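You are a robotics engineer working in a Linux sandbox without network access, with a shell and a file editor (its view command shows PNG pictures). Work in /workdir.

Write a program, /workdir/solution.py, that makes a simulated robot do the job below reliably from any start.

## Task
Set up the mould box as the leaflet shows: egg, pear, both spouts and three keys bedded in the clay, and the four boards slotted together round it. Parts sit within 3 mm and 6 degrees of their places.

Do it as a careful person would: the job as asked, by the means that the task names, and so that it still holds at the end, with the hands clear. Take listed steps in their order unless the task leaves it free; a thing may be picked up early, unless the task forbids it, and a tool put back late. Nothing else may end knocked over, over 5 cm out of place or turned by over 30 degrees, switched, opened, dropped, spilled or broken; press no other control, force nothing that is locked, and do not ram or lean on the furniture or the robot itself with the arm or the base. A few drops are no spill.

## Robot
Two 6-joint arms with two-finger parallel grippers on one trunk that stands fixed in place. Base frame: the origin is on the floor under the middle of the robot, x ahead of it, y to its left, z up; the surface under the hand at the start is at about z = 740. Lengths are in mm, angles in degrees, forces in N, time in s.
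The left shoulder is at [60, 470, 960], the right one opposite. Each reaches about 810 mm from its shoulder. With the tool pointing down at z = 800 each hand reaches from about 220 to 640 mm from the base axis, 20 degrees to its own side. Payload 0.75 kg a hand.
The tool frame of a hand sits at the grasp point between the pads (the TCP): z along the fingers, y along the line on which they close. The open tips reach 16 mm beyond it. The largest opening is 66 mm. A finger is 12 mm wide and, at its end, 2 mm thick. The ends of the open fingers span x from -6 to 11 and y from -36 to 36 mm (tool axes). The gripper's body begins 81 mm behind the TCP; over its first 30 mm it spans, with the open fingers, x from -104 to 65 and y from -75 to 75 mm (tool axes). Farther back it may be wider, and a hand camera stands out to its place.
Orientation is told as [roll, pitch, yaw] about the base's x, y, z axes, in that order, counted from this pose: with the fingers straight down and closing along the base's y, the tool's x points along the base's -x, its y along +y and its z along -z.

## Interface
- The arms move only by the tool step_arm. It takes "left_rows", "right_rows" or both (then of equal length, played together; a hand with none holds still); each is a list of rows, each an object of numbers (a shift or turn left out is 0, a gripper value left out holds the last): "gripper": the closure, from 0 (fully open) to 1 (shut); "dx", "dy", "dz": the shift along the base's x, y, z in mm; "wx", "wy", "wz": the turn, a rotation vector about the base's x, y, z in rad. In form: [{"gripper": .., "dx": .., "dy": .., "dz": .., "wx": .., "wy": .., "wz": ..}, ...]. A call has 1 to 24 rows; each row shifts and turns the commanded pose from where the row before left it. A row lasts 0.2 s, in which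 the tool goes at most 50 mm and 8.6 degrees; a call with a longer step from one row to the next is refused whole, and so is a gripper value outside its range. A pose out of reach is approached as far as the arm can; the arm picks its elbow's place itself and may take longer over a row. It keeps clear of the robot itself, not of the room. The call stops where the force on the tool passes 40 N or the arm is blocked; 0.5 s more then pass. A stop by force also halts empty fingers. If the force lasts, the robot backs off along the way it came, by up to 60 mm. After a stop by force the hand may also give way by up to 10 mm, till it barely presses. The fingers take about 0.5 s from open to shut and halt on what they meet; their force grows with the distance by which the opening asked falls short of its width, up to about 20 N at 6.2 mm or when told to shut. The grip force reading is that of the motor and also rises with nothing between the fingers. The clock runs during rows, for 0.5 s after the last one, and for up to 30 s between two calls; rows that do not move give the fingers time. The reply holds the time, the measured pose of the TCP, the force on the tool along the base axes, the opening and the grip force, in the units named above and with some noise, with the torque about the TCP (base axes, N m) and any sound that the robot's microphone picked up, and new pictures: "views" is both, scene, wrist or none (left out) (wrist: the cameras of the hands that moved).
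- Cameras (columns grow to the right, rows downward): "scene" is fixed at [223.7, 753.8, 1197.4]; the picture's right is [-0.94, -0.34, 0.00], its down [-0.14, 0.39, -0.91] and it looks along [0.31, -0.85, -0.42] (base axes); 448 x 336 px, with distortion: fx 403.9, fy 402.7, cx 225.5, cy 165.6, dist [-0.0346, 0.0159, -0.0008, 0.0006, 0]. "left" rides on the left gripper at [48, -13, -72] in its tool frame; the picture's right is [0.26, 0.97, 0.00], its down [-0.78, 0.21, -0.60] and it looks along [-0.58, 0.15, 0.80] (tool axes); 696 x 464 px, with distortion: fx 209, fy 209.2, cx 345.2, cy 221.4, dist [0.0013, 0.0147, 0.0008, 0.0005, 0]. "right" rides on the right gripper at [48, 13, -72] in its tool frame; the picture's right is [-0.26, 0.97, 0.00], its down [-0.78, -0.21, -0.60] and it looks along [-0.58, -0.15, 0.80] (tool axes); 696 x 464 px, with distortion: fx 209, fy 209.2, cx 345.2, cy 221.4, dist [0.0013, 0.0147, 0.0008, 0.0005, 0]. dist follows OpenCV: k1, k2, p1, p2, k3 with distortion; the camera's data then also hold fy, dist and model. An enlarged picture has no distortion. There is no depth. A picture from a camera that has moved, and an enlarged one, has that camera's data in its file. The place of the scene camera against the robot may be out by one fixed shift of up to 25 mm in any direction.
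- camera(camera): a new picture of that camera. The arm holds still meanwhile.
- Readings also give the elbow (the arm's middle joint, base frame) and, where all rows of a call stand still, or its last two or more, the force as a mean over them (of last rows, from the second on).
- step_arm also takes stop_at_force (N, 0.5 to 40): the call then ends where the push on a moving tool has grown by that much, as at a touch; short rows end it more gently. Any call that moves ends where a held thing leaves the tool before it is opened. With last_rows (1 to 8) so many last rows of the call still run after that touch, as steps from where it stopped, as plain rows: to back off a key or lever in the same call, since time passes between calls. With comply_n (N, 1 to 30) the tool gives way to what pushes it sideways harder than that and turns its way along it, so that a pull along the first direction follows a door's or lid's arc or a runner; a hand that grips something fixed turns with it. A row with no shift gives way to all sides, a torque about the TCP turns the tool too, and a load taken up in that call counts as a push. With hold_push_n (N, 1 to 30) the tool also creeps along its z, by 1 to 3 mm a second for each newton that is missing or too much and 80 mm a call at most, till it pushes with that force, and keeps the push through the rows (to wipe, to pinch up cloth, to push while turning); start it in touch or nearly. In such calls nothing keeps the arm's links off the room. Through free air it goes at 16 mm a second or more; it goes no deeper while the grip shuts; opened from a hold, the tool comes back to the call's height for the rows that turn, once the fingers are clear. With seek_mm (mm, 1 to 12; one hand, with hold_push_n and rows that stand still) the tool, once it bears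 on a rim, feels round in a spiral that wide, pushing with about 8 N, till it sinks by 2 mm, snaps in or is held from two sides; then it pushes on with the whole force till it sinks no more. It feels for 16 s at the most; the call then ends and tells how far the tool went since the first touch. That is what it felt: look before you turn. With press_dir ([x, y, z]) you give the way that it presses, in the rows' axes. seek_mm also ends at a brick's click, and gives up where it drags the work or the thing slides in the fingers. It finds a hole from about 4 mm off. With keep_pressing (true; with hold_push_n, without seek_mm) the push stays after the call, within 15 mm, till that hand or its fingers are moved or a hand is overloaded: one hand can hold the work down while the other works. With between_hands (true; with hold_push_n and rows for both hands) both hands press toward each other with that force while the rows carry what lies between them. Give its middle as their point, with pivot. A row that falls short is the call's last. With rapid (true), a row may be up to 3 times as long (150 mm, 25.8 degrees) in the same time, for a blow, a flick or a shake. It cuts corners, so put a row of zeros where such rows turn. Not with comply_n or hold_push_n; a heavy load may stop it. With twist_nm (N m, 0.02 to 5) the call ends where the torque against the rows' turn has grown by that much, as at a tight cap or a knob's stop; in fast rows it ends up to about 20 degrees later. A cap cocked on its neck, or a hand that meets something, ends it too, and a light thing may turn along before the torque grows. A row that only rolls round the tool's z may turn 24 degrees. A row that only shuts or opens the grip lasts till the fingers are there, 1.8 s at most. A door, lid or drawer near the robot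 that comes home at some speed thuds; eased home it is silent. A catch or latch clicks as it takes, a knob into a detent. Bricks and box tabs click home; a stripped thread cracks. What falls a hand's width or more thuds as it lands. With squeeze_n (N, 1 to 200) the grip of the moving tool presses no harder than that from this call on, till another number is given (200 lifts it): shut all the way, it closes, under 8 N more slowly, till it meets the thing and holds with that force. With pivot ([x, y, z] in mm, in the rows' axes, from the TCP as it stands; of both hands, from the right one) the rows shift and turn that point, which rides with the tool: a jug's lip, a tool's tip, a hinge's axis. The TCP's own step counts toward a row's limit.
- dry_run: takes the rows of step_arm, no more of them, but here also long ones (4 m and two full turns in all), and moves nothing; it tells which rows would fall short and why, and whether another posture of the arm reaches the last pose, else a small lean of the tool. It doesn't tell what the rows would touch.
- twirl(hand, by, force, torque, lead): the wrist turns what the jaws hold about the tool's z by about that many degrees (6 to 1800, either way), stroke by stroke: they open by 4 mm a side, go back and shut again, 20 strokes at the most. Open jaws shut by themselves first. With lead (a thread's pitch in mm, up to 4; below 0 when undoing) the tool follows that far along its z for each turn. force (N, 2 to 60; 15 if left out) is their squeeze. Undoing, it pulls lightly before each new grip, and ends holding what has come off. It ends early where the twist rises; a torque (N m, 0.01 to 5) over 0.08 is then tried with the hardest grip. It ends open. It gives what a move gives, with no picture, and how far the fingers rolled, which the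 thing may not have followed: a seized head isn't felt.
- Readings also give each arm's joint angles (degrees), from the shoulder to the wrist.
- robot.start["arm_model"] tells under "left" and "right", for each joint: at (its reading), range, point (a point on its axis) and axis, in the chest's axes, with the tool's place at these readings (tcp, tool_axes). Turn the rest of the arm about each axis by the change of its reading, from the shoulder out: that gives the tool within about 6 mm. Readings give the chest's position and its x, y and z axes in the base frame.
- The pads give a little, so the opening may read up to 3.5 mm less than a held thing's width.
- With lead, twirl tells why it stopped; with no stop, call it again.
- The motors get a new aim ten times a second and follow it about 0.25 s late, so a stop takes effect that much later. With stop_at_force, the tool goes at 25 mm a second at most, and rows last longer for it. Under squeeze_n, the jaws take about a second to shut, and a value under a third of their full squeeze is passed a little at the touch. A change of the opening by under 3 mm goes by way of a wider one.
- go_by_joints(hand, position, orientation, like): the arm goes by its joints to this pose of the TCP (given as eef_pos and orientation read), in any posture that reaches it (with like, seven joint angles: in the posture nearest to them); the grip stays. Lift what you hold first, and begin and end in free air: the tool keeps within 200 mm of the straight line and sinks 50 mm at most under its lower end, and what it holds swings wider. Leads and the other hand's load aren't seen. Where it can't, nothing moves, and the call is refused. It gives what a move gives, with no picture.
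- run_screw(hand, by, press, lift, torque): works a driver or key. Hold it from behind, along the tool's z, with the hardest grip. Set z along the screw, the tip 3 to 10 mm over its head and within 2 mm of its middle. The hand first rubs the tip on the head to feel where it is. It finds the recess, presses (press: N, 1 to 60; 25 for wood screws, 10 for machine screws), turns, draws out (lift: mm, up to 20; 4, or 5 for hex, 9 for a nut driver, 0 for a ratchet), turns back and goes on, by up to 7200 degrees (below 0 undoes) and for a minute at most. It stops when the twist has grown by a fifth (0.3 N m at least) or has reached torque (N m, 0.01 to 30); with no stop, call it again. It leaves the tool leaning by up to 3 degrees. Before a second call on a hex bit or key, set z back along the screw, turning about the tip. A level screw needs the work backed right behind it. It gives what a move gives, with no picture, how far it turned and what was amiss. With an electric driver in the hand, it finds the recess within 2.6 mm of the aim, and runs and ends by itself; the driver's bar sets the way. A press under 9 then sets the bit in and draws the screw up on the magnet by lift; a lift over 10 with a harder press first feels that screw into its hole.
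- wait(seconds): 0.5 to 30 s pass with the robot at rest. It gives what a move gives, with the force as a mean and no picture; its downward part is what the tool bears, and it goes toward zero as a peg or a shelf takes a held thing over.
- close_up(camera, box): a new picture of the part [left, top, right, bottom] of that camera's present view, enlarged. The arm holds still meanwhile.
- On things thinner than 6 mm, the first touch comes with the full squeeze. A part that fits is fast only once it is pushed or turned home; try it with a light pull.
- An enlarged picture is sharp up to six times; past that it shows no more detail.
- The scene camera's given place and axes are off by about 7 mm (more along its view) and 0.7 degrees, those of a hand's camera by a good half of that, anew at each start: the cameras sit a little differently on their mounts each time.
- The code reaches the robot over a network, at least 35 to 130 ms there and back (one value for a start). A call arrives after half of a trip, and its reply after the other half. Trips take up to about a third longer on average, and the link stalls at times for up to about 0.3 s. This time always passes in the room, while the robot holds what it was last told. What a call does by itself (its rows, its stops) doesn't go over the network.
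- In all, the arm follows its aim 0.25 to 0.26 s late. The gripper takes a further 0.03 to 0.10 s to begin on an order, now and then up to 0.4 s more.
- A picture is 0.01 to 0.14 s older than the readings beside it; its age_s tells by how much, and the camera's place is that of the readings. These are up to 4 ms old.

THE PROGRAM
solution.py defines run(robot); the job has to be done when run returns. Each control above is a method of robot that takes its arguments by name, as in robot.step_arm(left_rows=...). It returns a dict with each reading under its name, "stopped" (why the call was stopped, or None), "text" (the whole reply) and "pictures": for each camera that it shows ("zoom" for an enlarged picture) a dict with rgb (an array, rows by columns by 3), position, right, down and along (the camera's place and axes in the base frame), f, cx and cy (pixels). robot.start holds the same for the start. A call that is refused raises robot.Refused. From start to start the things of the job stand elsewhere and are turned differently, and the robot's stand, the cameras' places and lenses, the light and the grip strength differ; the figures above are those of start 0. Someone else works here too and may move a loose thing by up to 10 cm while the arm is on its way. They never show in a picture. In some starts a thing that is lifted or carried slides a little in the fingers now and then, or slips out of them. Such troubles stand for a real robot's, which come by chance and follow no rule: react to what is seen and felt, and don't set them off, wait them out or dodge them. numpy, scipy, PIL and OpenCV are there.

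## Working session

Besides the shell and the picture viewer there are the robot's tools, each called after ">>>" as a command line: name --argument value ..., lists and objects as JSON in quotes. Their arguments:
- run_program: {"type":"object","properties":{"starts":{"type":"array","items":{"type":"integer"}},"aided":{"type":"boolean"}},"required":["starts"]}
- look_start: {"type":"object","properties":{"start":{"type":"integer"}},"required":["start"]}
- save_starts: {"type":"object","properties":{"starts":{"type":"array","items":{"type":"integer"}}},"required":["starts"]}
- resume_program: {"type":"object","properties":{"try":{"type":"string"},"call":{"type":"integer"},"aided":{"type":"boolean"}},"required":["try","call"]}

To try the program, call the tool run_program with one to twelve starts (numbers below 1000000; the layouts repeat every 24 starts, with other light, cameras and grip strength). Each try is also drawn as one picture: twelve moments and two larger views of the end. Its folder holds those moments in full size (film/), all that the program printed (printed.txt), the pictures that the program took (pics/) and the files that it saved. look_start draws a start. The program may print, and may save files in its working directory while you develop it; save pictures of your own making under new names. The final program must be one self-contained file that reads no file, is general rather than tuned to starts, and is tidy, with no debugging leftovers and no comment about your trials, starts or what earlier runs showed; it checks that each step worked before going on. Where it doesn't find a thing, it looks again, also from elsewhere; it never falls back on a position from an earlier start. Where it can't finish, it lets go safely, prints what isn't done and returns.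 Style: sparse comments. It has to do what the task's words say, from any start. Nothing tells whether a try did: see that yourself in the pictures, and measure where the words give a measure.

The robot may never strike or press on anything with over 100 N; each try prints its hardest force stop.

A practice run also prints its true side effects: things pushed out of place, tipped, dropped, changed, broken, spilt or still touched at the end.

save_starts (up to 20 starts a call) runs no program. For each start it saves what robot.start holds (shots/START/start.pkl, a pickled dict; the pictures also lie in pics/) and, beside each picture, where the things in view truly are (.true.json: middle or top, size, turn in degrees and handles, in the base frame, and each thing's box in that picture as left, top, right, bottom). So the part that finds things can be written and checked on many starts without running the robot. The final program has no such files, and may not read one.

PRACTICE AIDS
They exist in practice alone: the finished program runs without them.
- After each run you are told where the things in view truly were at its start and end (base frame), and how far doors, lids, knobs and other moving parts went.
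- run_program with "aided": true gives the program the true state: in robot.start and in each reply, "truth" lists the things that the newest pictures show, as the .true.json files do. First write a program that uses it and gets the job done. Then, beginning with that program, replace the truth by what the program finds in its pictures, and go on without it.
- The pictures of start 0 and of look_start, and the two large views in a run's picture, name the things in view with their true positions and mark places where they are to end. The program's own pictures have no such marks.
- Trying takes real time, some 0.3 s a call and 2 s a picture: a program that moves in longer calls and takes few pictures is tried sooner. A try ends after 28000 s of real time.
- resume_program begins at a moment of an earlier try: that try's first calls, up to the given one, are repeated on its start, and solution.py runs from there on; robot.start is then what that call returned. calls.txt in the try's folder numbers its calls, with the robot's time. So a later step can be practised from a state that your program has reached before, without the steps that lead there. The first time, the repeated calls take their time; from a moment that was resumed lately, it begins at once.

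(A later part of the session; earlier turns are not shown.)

```bash
cd /workdir; D=runs/022_start15; grep -E "plan|deliv|lower|set |TROUBLE|slid|checkp" $D/log.txt | sed 's/array//g; s/np.float64//g' | cut -c1-300 | head -64
```

```text
 48    76 checkpoint a
 48    76 checkpoint 0
 48    76 === plan 0 egg right cost 3.32 1 at [ 406.5 -379.   773.8] lean 21 to -53 camx -126
 57    98 delivery station 0 of 1 raised 8.87 at [416.3 -55.2 793.7] lean 21 to 4 camx -2
 66   115 lower True miss (([ 0.1, -0.4,  6.2]), (0.4472203792598313)) [-0.6 -0.1 -0.7] [-0.7  0.3  0.6] F [-1.7 -0.9  3.1]
 72   119 set 0 egg True 0.97 off [-0.3  0.1  1. ] turn 1.25 2
 72   119 checkpoint 1
 72   119 === plan 1 pear right cost 3.69 1 at [ 674.4 -352.1  773.4] lean 19 to 18 camx 103
 82   142 delivery station 0 of 1 raised 6.68 at [410.6   4.8 796.3] lean 20 to 5 camx -3
 91   160 lower True miss (([0.7, 0.4, 5.2]), (1.2785424332289226)) [-0.5  0.4  0. ] [-0.1 -0.1  0.7] F [0.4 0.4 3.3]
 97   165 set 1 pear True 0.91 off [-0.  -0.3  1.3] turn 3.28 2
 97   165 checkpoint 2
 97   165 === plan 2 spout right cost 1.02 1 at [ 469.4 -292.3  789. ] lean 4 to -87 camx -169
106   183 delivery station 0 of 1 raised 4.41 at [382.2 -54.7 798.1] lean 2 to -86 camx -1
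122   208 lower True miss (([-0.4,  0.5,  0.4]), (0.07225264883071174)) [0.7 0.3 0.4] [ 1.   0.4 -0. ] F [-0.7 -1.2  3.8]
128   212 set 2 spout False 0.92 off [-0.5  3.  -0.6] turn 0.48 2
134   222 lower True miss None [ 0.1 -0.6 -0.3] [ 0.2 -0.5 -0.1] [-0.8  0.6 -1.3] F [0.6 1.1 0.8]
134   222 slide right at [347.7 -53.3 802.4] lean 15 to -31 camx 1 to [362.3 -52.6 803.7] gap 0.00
136   224 slid (([-1.1,  0.5,  0.4]), ([-3.4, -4.4,  1.7])) (([-1.1,  0.6,  0.4]), ([-3.8, -4.2,  1.1])) gap 0.00
142   229 set 2 spout True 0.97 off [-0.5 -1.3  0.2] turn 0.36 2
142   229 checkpoint 3
142   229 === plan 3 spout right cost 1.97 1 at [ 490.5 -401.2  788.6] lean 4 to -88 camx -169
151   247 delivery station 0 of 1 raised 6.33 at [383.5   4.4 797.3] lean 6 to 85 camx -0
163   263 lower True miss (([-0.2,  0.5, -0. ]), (0.35226603055676453)) [ 0.   0.9 -0.6] [0.4 0.2 0.2] F [-1.3 -1.4  2.6]
169   268 set 3 spout False 0.91 off [ 0.1  4.9 -1.1] turn 0.75 2
178   290 lower True miss None [-0.6 -0.2  0.6] [-0.   0.3  1.1] [-0.3  0.2  0.7] F [ 0.2 -1.1  1.2]
178   290 slide left at [351.6   4.  805. ] lean 15 to -30 camx 89 to [367.7   4.2 804.3] gap 0.00
180   293 slid (([-2.7, -1.6,  1.7]), ([-4.1,  5.2,  1.3])) (([-2.6, -1.6,  1.7]), ([-2.6,  3. ,  2.7])) gap 0.00
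186   298 set 3 spout False 0.92 off [ 0.2  3.1 -0.8] turn 0.44 2
191   306 lower True miss None [ 0.2  0.8 -2.1] [-0.4  0.4 -1.2] F [0.8 0.  2.1]
191   306 slide left at [352.7   2.9 802.2] lean 15 to 1 camx 90 to [367.2   3.1 803.3] gap 0.00
193   309 slid (([-1.9, -1.8,  0.5]), ([-2.7,  4.8,  1.6])) (([-1.5, -3.7,  0.2]), ([-1.9,  0. ,  1.2])) gap 0.00
199   313 set 3 spout False 0.93 off [ 0.4  1.9 -0.6] turn 0.44 2
206   326 lower True miss None [-0.9  0.2  1.2] [-0.7  0.4  0.6] F [-1.2  1.8  1.2]
206   326 slide left at [353.8   2.2 804. ] lean 15 to -1 camx 90 to [367.2   2.7 803.3] gap 0.00
208   329 slid (([-1.4, -1.4,  1.3]), ([-2. ,  3.9,  0.5])) (([-1.4, -1.5,  1.3]), ([-1.7,  2.3,  1.2])) gap 0.00
214   333 set 3 spout False 0.96 off [ 0.3  1.9 -0.5] turn 0.39 2
221   345 lower True miss None [-0.7 -0.3  0.7] [-1.1 -0.1  1.9] [-1.3 -0.2  2. ] F [0.  0.7 1.1]
221   345 slide left at [354.6   1.5 805.4] lean 15 to -1 camx 90 to [367.4   2.7 803.3] gap 0.00
223   348 slid (([-0.9, -2.4,  1.9]), ([-3.9,  5.3,  2.1])) (([-0.8, -2.5,  1.9]), ([-1.7,  2.5,  0.7])) gap 0.00
229   352 set 3 spout True 0.99 off [ 0.3  1.4 -0.4] turn 0.45 2
229   352 checkpoint 4
229   352 === plan 4 key right cost 1.39 1 at [ 551.6 -186.5  765.7] lean 25 to 60 camx 60
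240   375 delivery station 0 of 1 raised 1.34 at [472.3  23.  800.2] lean 25 to 65 camx 65
254   394 lower True miss (([-0.9,  0.4, -0.9]), (0.6061063670210288)) [-0.2 -0.  -0.9] [-0.5 -0.  -0. ] F [-1.9 -2.4  2.9]
260   398 set 4 key True 0.99 off [-0.4  0.   0.3] turn 1.67 2
260   398 checkpoint 5
260   398 === plan 5 key right cost 0.27 1 at [ 635.8 -443.4  768.1] lean 10 to 34 camx 36
270   417 delivery station 0 of 1 raised 1.38 at [473.5 -85.4 800.8] lean 10 to 98 camx 97
281   430 lower True miss (([ 1. , -0.2,  1. ]), (0.12683831191012296)) [-0.  -1.1  0.8] [-0.1 -0.7  1.3] F [0.8 0.1 1.6]
287   434 set 5 key True 0.96 off [-1.   0.   0.6] turn 2.80 2
287   434 checkpoint 6
287   434 === plan 6 key right cost 2.68 1 at [ 645.1 -158.4  765.7] lean 30 to 44 camx 44
295   449 delivery station 0 of 1 raised 1.55 at [387.5 -32.7 799.7] lean 30 to 102 camx 102
308   465 lower True miss (([-0.3, -0.5, -0.4]), (0.29430612491160907)) [-0.7  0.4 -0.1] [-0.2  0.1  1.5] F [ 0.2 -1.9  3.9]
314   470 set 6 key True 0.97 off [-0.  -0.   0.5] turn 1.97 2
318   472 set 0 egg True 0.91 off [-0.5 -0.2  1. ] turn 1.36 2
319   472 set 1 pear True 0.90 off [-0.2 -0.1  1.3] turn 1.54 2
320   472 set 2 spout True 0.95 off [-0.3 -1.   0.4] turn 0.77 2
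321   472 set 3 spout True 0.92 off [-0.1  1.5 -0.1] turn 0.63 2
322   472 set 4 key True 0.87 off [-0.6  0.3  0.4] turn 3.03 2
323   472 set 6 key True 0.94 off [-0.5  0.4  0.9] turn 1.44 2
324   472 set 5 key True 0.98 off [-0.8  0.5  0.1] turn 1.82 2
324   472 checkpoint 7
```

```bash
cd /workdir; ls; ls dev; wc -l dev/*.py; ls runs | tail -5
```

```text
dev
dev_bak1
grid.py
pics
runs
shots
solution.py
start0
tab.py
v
an_fine.py
an_fric.py
an_lag.py
an_moves.py
an_noise.py
base0.py
build.py
cal.py
clay_med.npy
expA.py
exp_cal.py
exp_grip.py
exp_rep.py
exp_survey.py
gripview.py
harness.py
kin0.py
lay.py
lay2.py
lib.py
mfits.pkl
mfits2.pkl
mfits3.pkl
p1_math.py
p2_shapes.py
p2a_colour.py
p3_fit.py
p4_things.py
p5_plan.py
p6_arm.py
p7_find.py
p8_world.py
p9_job.py
pfits.pkl
plot.py
plotlay.py
t_board.py
t_bundle.py
t_col.py
t_col2.py
t_find.py
t_finger.py
t_kin.py
t_kin2.py
t_mould.py
t_mould2.py
t_parts.py
t_plan.py
t_prof.py
t_prof2.py
t_pull.py
t_tool.py
x_all.py
x_fric.py
x_noise.py
x_spout.py
x_survey.py
     6 dev/an_fine.py
    18 dev/an_fric.py
    16 dev/an_lag.py
     9 dev/an_moves.py
    19 dev/an_noise.py
    58 dev/base0.py
    19 dev/build.py
     3 dev/cal.py
    39 dev/expA.py
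    78 dev/exp_cal.py
    20 dev/exp_grip.py
    18 dev/exp_rep.py
    36 dev/exp_survey.py
    22 dev/gripview.py
   117 dev/harness.py
    26 dev/kin0.py
     6 dev/lay.py
     5 dev/lay2.py
    39 dev/lib.py
   135 dev/p1_math.py
   140 dev/p2_shapes.py
    37 dev/p2a_colour.py
   161 dev/p3_fit.py
   157 dev/p4_things.py
   116 dev/p5_plan.py
   213 dev/p6_arm.py
   109 dev/p7_find.py
   313 dev/p8_world.py
   411 dev/p9_job.py
    20 dev/plot.py
    18 dev/plotlay.py
    37 dev/t_board.py
    39 dev/t_bundle.py
    20 dev/t_col.py
    38 dev/t_col2.py
    17 dev/t_find.py
    36 dev/t_finger.py
    39 dev/t_kin.py
     3 dev/t_kin2.py
    23 dev/t_mould.py
    10 dev/t_mould2.py
    27 dev/t_parts.py
    26 dev/t_plan.py
    19 dev/t_prof.py
    19 dev/t_prof2.py
    22 dev/t_pull.py
     7 dev/t_tool.py
    20 dev/x_all.py
    19 dev/x_fric.py
    19 dev/x_noise.py
    34 dev/x_spout.py
    23 dev/x_survey.py
  2881 total
019_start15
020_start15
021_start15
022_start15
022_start7
```

```bash
cd /workdir; cat dev/p9_job.py
```

```text
# --------------------------------------------------------------------- the job

REGRASP = 5.0
# The way down into a place, as (outward, up) from it. A long board feels its way along the clay.
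DESCENT = {"key": [(0, 14), (0, -1)],
           "long": [(3.5, 50), (3.5, 22), (-2.8, 20.5), (-2.2, 10), (-0.3, -2)],
           "short": [(0.5, 88), (0.5, 44), (0.8, 34), (1.8, 31), (1.5, 22), (0.3, -2)]}
# How far the mould or the rack may be drawn nearer, and what speaks against it.
DRAWS = ((0, 0), (38, 2), (80, 5), (120, 6))


def offset(thing, place):
    """A thing's shift from its place, and its turn."""
    pose = nearest_turn(thing.kind, thing.pose, place)
    return pose[:3, 3] - place[:3, 3], norm(rotvec(pose[:3, :3] @ place[:3, :3].T))


class Job(World):

    # Planning

    def spots(self, kind):
        """Poses on free table in which a thing can be left for a new grip."""
        free = self.free.copy()
        for shape, pose in self.bodies():
            free &= shape.distance(apply(inv(pose), np.dstack([GRID, np.full(free.shape, TABLE + 10)]))) > 6
        room = cv2.distanceTransform(np.uint8(free), cv2.DIST_L2, 5) * CELL
        poses = []
        for wanted in ((330, 0), (400, -220), (400, 220)):
            for height, rise in RESTS[kind]:
                for toward in np.arange(0, 180, 30) if kind in BOARDS else [0] if rise > 1 else np.arange(0, 360, 30):
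                    along = rot(Z * toward * DEG)[:2, 0] / CELL
                    offsets = np.linspace(-90, 90, 7) if kind in BOARDS else [0]
                    least = np.min([np.roll(room, np.round(along * d).astype(int), (0, 1)) for d in offsets], 0)
                    cost = norm(GRID - wanted) + 1e4 * (least < (22 if kind in BOARDS else PARTS[kind].size + 22))
                    if cost.min() < 200:
                        at = np.r_[GRID[np.unravel_index(cost.argmin(), cost.shape)], TABLE + height]
                        poses.append(resting(at, toward * DEG, rise))
        return poses

    def stations(self, index, aside):
        """Where a thing may go next, its place first: the poses, each grasp's cost there, and the cost from there on."""
        kind, place = PLACES[index]
        bodies = self.bodies(self.occupant(index))
        poses = [self.mould.pose @ place] + (self.spots(kind) if aside else [])
        table = np.array([np.concatenate([rate_grasps(arm.hand, kind, pose, bodies, True)[0] for arm in self.arms]) for pose in poses])
        legs = (table[:, None] + table).min(-1) + REGRASP
        onward = np.r_[0, legs[1:, 0]]
        onward[1:] = (legs + onward)[1:].min(1)
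        return poses, table, onward

    def occupant(self, index):
        return next((thing for thing in self.things if thing.place == index), None)

    def plan(self, index):
        """The hand, the thing and the tool's frame to take it with, and the stations for its way."""
        kind = PLACES[index][0]
        things = [self.occupant(index)] if self.occupant(index) else [t for t in self.things if t.kind == kind and t.place is None]
        if not things:
            raise Trouble(f"no {kind} was found")
        picks = [[rate_grasps(arm.hand, kind, thing.pose, self.bodies(thing), False) for arm in self.arms] for thing in things]
        costs, frames = (np.array([np.concatenate([rated[k] for rated in pick]) for pick in picks]) for k in (0, 1))
        for aside in (False, True):
            stations = _, table, onward = self.stations(index, aside)
            total = costs + (table + onward[:, None]).min(0)
            if total.min() < REGRASP + 4:
                break
        if not np.isfinite(total.min()):
            raise Trouble(f"no way to bring the {kind} to its place")
        which, grasp = np.unravel_index(total.argmin(), total.shape)
        self.detail = total.min()
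        return self.arms[2 * grasp // total.shape[1]], things[which], frames[which, grasp], stations

    def delivery(self, arm, poses, onward):
        """For the grip as it is: the best station's cost and number, the thing's turn there and how much higher to let go."""
        kind = arm.held.kind
        frames = np.reshape(poses, (-1, 1, 4, 4)) @ turns(kind, 4) @ arm.grasp
        cost, raised = rate(arm.hand, kind, frames, self.bodies(), True)
        cost = cost + onward[:, None] + 0.15 * abs(inverse(arm.hand, frames)[0] - arm.goal).max(-1)
        if not np.isfinite(cost).any():
            raise Trouble(f"the {kind} can't be put down as it is held")
        station, turn = np.unravel_index(cost.argmin(), cost.shape)
        return station, turns(kind, 4)[turn], raised[station, turn]

    # Handling

    def holds(self, arm):
        width = PINCH[arm.held.kind][1]
        return 0.55 * width - 1 < arm.gap < 1.3 * width + 6

    def check_grip(self, arm):
        if not self.holds(arm):
            raise Trouble(f"the {arm.held.kind} is not in the hand")

    def reach(self, arm, T):
        arm.move(backed(T, 42))
        arm.arrive(backed(T, 30), T[:3, 2], 1.6)
        arm.move(T, step=5)

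    def close_in(self, arm, thing, T):
        """Bring the open fingers round a thing, after a new look at it."""
        kind, grasp = thing.kind, inv(thing.pose) @ T
        self.go(arm, backed(T, 60), PINCH[kind][1] + (24 if kind in BOARDS else 14))
        self.refit(arm, thing)
        if stride(thing.pose @ grasp, T, 15, 12 * DEG) > 1:
            raise Trouble(f"the {kind} has moved")
        self.reach(arm, thing.pose @ grasp)

    def look_at_held(self, arm):
        return arm.look() if arm.held.kind in BOARDS else arm.look_at(apply(arm.pose, 10 * Z), arm.held.shape.size + 10)

    def pick(self, arm, thing, T):
        self.close_in(arm, thing, T)
        grasp = inv(thing.pose) @ arm.pose
        middle = inv(grasp) @ np.r_[grasp[:3, 3] * [thing.kind in BOARDS, 0, 1], 1]
        arm.grip(0, 4)
        arm.held, arm.grasp = thing, grasp @ frame(middle[1] * Y)
        arm.taken, thing.place, thing.seated = arm.grasp, None, None
        self.check_grip(arm)
        arm.move(lifted(arm.pose, 30 if thing.kind in PARTS or thing.slot is not None else 45), step=4)
        self.check_grip(arm)
        thing.slot = None
        self.fit_held(arm, [self.look_at_held(arm)])
        arm.taken = arm.grasp

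    def withdraw(self, arm, wider):
        if wider:
            arm.grip(arm.gap + wider, 2)
        arm.move(backed(arm.pose, 12), step=3, hold=0)
        arm.move(backed(arm.target, 45), step=12, gap=OPEN)

    def release(self, arm, place=None):
        thing = arm.held
        thing.pose, thing.place, arm.held = arm.pose @ inv(arm.grasp), place, None
        self.withdraw(arm, 16 if thing.kind in BOARDS else 8)

    def lower(self, arm, stages):
        """Go down in short steps; false if the thing meets something on the way."""
        for stage in stages:
            start = arm.target
            count = int(stride(start, stage, 10, 1)) + 1
            for T in (blend(start, stage, (i + 1) / count) for i in range(count)):
                arm.move(T, step=2.5)
                lag = arm.pose[2, 3] - T[2, 3]
                if lag > 6.5:
                    return False
                if T[2, 3] - stages[-1][2, 3] > 44 and lag < 2.5:
                    arm.learn()
        return lag < 4.8

    def set_aside(self, arm, pose, raised):
        standing = abs(pose[2, 2]) > 0.9
        self.go(arm, lifted(pose @ arm.grasp, 25))
        self.check_grip(arm)
        self.fit_held(arm, [self.look_at_held(arm)])
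        T = lifted(pose @ arm.grasp, -2 if standing else raised)
        arm.arrive(lifted(T, 14), -Z, 1.6)
        self.lower(arm, [T])
        self.release(arm)

    def aim_for(self, index, mould):
        """A place's pose; for a short board, that of the slots as they stand."""
        kind, place = PLACES[index]
        poses = [inv(self.mould.pose) @ t.pose for t in self.riders(self.mould) if t.kind == "long"]
        if kind == "short" and len(poses) == 2:
            side = np.sign(place[0, 3])
            ends = [apply(pose, (side * np.sign(pose[0, 0]) * SHORT_AT, 0, 20)) for pose in poses]
            ends = [np.r_[side * max(side * x, SHORT_AT - 0.8), y, place[2, 3]] for x, y, _ in ends]
            place = frame(np.mean(ends, 0), rot(Z * wrap(heading(ends[1] - ends[0]) - np.pi / 2, np.pi)) @ ACROSS)
        return mould @ place

    def insert(self, arm, index, turn, raised):
        kind, place = PLACES[index]
        way = [(out, max(up, raised - 1) if raised else up) for out, up in DESCENT.get(kind, [(0, raised + 10), (0, -1)])]

        def tools(mould):
            T, outward = self.aim_for(index, mould) @ turn @ arm.grasp, mould[:3, :3] @ unit(place[:3, 3] * [1, 1, 0])
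            return [shifted(T, out * outward + up * Z) for out, up in way]

        self.go(arm, lifted(tools(self.mould.pose)[0], 0 if kind == "short" else 8))
        failures, settled = 0, False
        for _ in range(14):
            self.check_grip(arm)
            view = arm.look()
            mould = self.sight_mould(view)
            self.fit_held(arm, [view if kind in BOARDS else self.look_at_held(arm)] + self.from_aside(mould))
            hover, *stages = tools(mould)
            miss = (arm.pose @ inv(arm.grasp))[:3, 3] - (hover @ inv(arm.grasp))[:3, 3]
            self.detail = miss, stride(arm.pose, hover, np.inf, DEG)
            if norm(miss[:2]) > 15:
                self.go(arm, lifted(hover, 8))
                continue
            if not settled or norm(miss[:2]) > 1.4 or stride(arm.pose, hover, np.inf, (2 if kind in BOARDS else 3) * DEG) > 1:
                settled = True
                arm.arrive(hover, -Z, 0.8, 6)
                if kind not in ("egg", "pear"):
                    continue
            if self.lower(arm, stages):
                return self.release(arm, index)
            arm.move(hover, step=4)
            failures, settled = failures + 1, False
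            if failures == 5:
                break
        raise Trouble(f"the {kind} doesn't go into its place")

    # Sliding things

    def shove(self, point, way, distance, top, moving):
        """Push with the shut fingertips on an upright face, which they meet at the point and no more than `top` above it."""
        frames = np.tile(np.eye(4), (len(attitudes()), 1, 1))
        tips = (finger_points(0)[:, :3] - [PAD_X, 0, TIP]) @ attitudes().transpose(0, 2, 1)
        rise = -tips[..., 2].min(1)
        lead = np.where(tips[..., 2] + rise[:, None] < top, tips @ way, -np.inf).max(1)
        frames[:, :3, :3] = attitudes()
        frames[:, :3, 3] = point - attitudes() @ [PAD_X, 0, TIP] + np.outer(rise, Z) - np.outer(lead, way)
        starts, ends = frame(-10 * way) @ frames, frame(distance * way) @ frames
        points = np.r_[HOUSING_POINTS, finger_points(0)]
        staying = [body for body in self.bodies() if not any(body[1] is thing.pose for thing in moving)]
        room = np.minimum(clearance(starts, points, self.bodies()), clearance(ends, points, staying))
        cost = beyond(lead, 0, 6) + beyond(np.arccos(-attitudes()[:, 2, 2]), 0, 35 * DEG) + np.where(room > -0.5, beyond(-room, -1, 1), np.inf)
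        costs = np.array([cost + np.max([strain(arm.hand, T) for T in (lifted(starts, 50), starts, ends)], 0)
                          + 0.4 * abs(inverse(arm.hand, starts)[0] - arm.goal).max(1) for arm in self.arms])
        if not np.isfinite(costs.min()):
            raise Trouble("no hand can push there")
        which, best = np.unravel_index(costs.argmin(), costs.shape)
        arm = self.arms[which]
        self.go(arm, lifted(starts[best], 50), 0)
        arm.move(lifted(starts[best], 30))
        arm.arrive(lifted(starts[best], 20), -Z, 1.6)
        if not self.lower(arm, [starts[best]]):
            raise Trouble("the fingers met something on their way down")
        arm.slide(ends[best])
        arm.move(shifted(arm.pose, 3 * Z - 8 * way), step=3, hold=0)
        arm.move(lifted(arm.target, 55), step=12)
        arm.grip(OPEN)
        return arm

    def drag(self, arm, base, shift, gap):
        """Pinch what is between the fingers and draw the base along by it."""
        arm.grip(gap, 4)
        start = arm.pose
        arm.slide(shifted(start, shift))
        moved = (arm.pose - start)[:3, 3] * [1, 1, 0]
        arm.move(arm.pose)
        self.withdraw(arm, 7)
        self.relocate(base, shifted(base.pose, moved))

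    def draw_mould(self):
        """Draw the mould nearer if its far side is hard to reach."""
        def burden(pose):
            taker = self.arms[int(self.rack.pose[1, 3] < 0)]
            return sum(min(rate_grasps(arm.hand, kind, pose @ place, [(MOULD, pose), PLATFORM], True)[0].min() + REGRASP * (arm is not taker)
                           for arm in self.arms) for kind, place in PLACES if kind in BOARDS)

        side = min((X, -X, Y, -Y), key=lambda side: self.mould.pose[0, :3] @ side)
        way = self.mould.pose[:3, :3] @ side
        distance = min(DRAWS, key=lambda draw: draw[1] + burden(shifted(self.mould.pose, draw[0] * way)))[0]
        if distance:
            point, width = (74.5 * side + BATTEN_TOP * Z, 12) if side[1] else (59.5 * side + 10 * Y + CLAY_TOP * Z, 18)
            handle = frame(point, rot(Z * (heading(side) - np.pi / 2)))
            holds = np.array([handle @ pinch(0 * Z, 8, pitch * DEG, flip) for pitch in range(-30, 31, 10) for flip in (0, np.pi)])
            frames = self.mould.pose @ holds
            cost = beyond(np.arccos(-frames[:, 2, 2]), 0, 25 * DEG) + 99 * (clearance(frames, HOUSING_POINTS, self.bodies()) < 0)
            costs = np.array([cost + np.max([strain(arm.hand, frame(step) @ frames) for step in (0 * Z, 60 * Z, distance * way)], 0)
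                              for arm in self.arms])
            which, best = np.unravel_index(costs.argmin(), costs.shape)
            arm = self.arms[which]
            self.go(arm, backed(frames[best], 60), width + 7)
            self.reach(arm, self.sight_mould(arm.look()) @ holds[best])
            self.drag(arm, self.mould, distance * way, width - 4)
            self.sight_mould(arm.look())
        return not distance or norm(self.mould.pose[:2, 3] - self.mould.home[:2, 3]) > distance - 20

    def draw_rack(self):
        """Draw the rack nearer if a board in it is hard to reach; true if none is."""
        boards = self.riders(self.rack)
        way = self.rack.pose[:3, 1] * -np.sign(self.rack.pose[0, 1])

        def costs(board, distance):
            move = frame(distance * way)
            others = [(t.shape, move @ t.pose) for t in boards if t is not board] + [PLATFORM]
            rated = [rate_grasps(arm.hand, board.kind, move @ board.pose, others, False) for arm in self.arms]
            return [np.concatenate([part[k] for part in rated]) for k in (0, 1)]

        distance = min(DRAWS, key=lambda draw: draw[1] + sum(costs(board, draw[0])[0].min() for board in boards))[0]
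        if distance:
            board = max(boards, key=lambda board: board.pose[:3, 3] @ way)
            cost, frames = costs(board, 0)
            best = (cost + costs(board, distance)[0] + (apply(inv(board.pose), frames[:, :3, 3])[:, 0] / 12)**2).argmin()
            arm = self.arms[2 * best // len(cost)]
            self.close_in(arm, board, frames[best])
            self.drag(arm, self.rack, distance * way, 0)
            self.refit(arm, board)
        return not distance

    def restore(self, base):
        """Push the mould or the rack back if it was drawn far; true once it is near where it stood."""
        back = (base.home - base.pose)[:3, 3]
        if norm(back) < 42:
            return True
        side = min((X, -X, Y, -Y), key=lambda side: base.pose[:3, :3] @ side @ back)
        way = -base.pose[:3, :3] @ side
        point = side * [110, 100, 0] + 8 * Z if base is self.mould else side * [40, 90, 0] + 14 * Z
        self.shove(apply(base.pose, point), way, back @ way - 10, 12, [base, *self.riders(base)])
        self.relocate(base, shifted(base.pose, (back @ way - 10) * way))
        if base is self.mould:
            self.sight_mould(self.face(apply(base.pose, 40 * Z), 260).look())

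    # Checking

    def inspect(self, arm, things):
        """Measure things that have been put in their places."""
        wide = arm.look()
        mould = self.sight_mould(wide)
        aside, move = self.from_aside(mould), mould @ inv(self.mould.pose)
        for thing in things:
            kind, place = PLACES[thing.place]
            guess = nearest_turn(kind, mould @ place, thing.pose)
            others = [(shape, lifted(move @ pose, -(shape is MOULD and kind in PARTS))) for shape, pose in self.bodies(thing)]
            if kind in BOARDS:
                views, sigma, guesses = [wide] + aside, [2, 1, 1.5, 0.02, 0.012, 0.01], [guess, lifted(guess, 6), thing.pose]
            else:
                views, sigma = [arm.look_at(guess[:3, 3], thing.shape.size + 18)] + aside, [2, 2, 1.5, 0.03, 0.03, 1e-3]
                guesses = [guess, *[guess @ frame(out * Z) for out in ((5, 10) if kind == "spout" else (5,))], thing.pose]
            fit = best_fit(views, thing.shape, guesses, sigma, 6, others, enough=0.88)
            if fit.support < 0.6 and kind in PARTS:
                fit = self.identify(views[0], kind, guess[:3, 3], others) or fit
            if fit.support < 0.5:
                self.things.remove(thing)
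                raise Trouble(f"the {kind} is not in its place")
            thing.pose = inv(move) @ fit.pose
            shift, turn = offset(thing, self.mould.pose @ place)
            shift = shift @ self.mould.pose[:3, :3]
            thing.seated = bool(norm(shift[:2]) < 2.6 and abs(shift[2] - 0.7) < 2.8 and turn < 6 * DEG and (kind != "spout" or shift[1] < 1.6))
            self.detail = self.detail_hook(thing, fit, views, shift, turn)

    def survey(self, things):
        self.inspect(self.face(apply(self.mould.pose, 40 * Z), 230), things)

    # The whole

    def advance(self, index):
        """One step toward filling a place; true once it is filled."""
        thing, (kind, place) = self.occupant(index), PLACES[index]
        if thing and thing.seated is None:
            self.survey([thing])
        if thing and thing.seated:
            return True
        if thing and kind == "spout":
            shift, turn = offset(thing, self.mould.pose @ place)
            x, y, z = shift @ self.mould.pose[:3, :3]
            if abs(x) < 4 and y > 1 and z < 3 and turn < 15 * DEG:
                thing.seated = None
                point = apply(self.mould.pose, place[:3, 3] + [0, y + 13.6, 1.5])
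                return self.inspect(self.shove(point, -self.mould.pose[:3, 1], y + 1, 11, [thing]), [thing])
        arm, thing, T, (poses, _, onward) = self.plan(index)
        self.pick(arm, thing, T)
        station, turn, raised = self.delivery(arm, poses, onward)
        if station:
            self.set_aside(arm, poses[station] @ turn, raised)
        else:
            self.insert(arm, index, turn, raised)
            self.inspect(arm, [thing])

    def put_away(self, arm):
        """Free a hand that still has a thing."""
        thing = arm.held
        if not self.holds(arm):
            self.things.remove(thing)
            arm.held = None
            return
        if arm.pose[2, 3] < TABLE + (170 if thing.kind in BOARDS else 80):
            arm.follow(np.linspace(arm.goal, arm.raised(arm.goal, 50), 9)[1:])
        poses = self.spots(thing.kind)
        station, turn, raised = self.delivery(arm, poses, np.zeros(len(poses)))
        self.set_aside(arm, poses[station] @ turn, raised)

    def recover(self):
        for arm in self.arms:
            if arm.held:
                self.put_away(arm)
            if arm.pose[2, 3] < TABLE + 95:
                arm.grip(arm.gap + 6)
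                arm.follow(np.linspace(arm.goal, arm.raised(arm.goal, 50), 9)[1:])
        if any(map(self.lacking, STOCK)):
            self.take_stock()

    def persist(self, step, *arguments, tries=10):
        """Repeat a step till it tells that it is done, clearing up after each mishap."""
        trouble = None
        for _ in range(tries):
            try:
                if trouble:
                    self.recover()
                    trouble = None
                if step(*arguments):
                    return
            except (Trouble, self.robot.Refused) as error:
                trouble = error
                print(f"Trying again: {error}")
                self.detail = log("TROUBLE", error)
        raise Trouble(trouble or "it would not come right")

    def complete(self, count):
        """Fill the first so many places, and see that all of them hold."""
        for index in range(count):
            self.persist(self.advance, index)
        self.survey(self.riders(self.mould))
        return all(thing.seated for thing in self.riders(self.mould))
```

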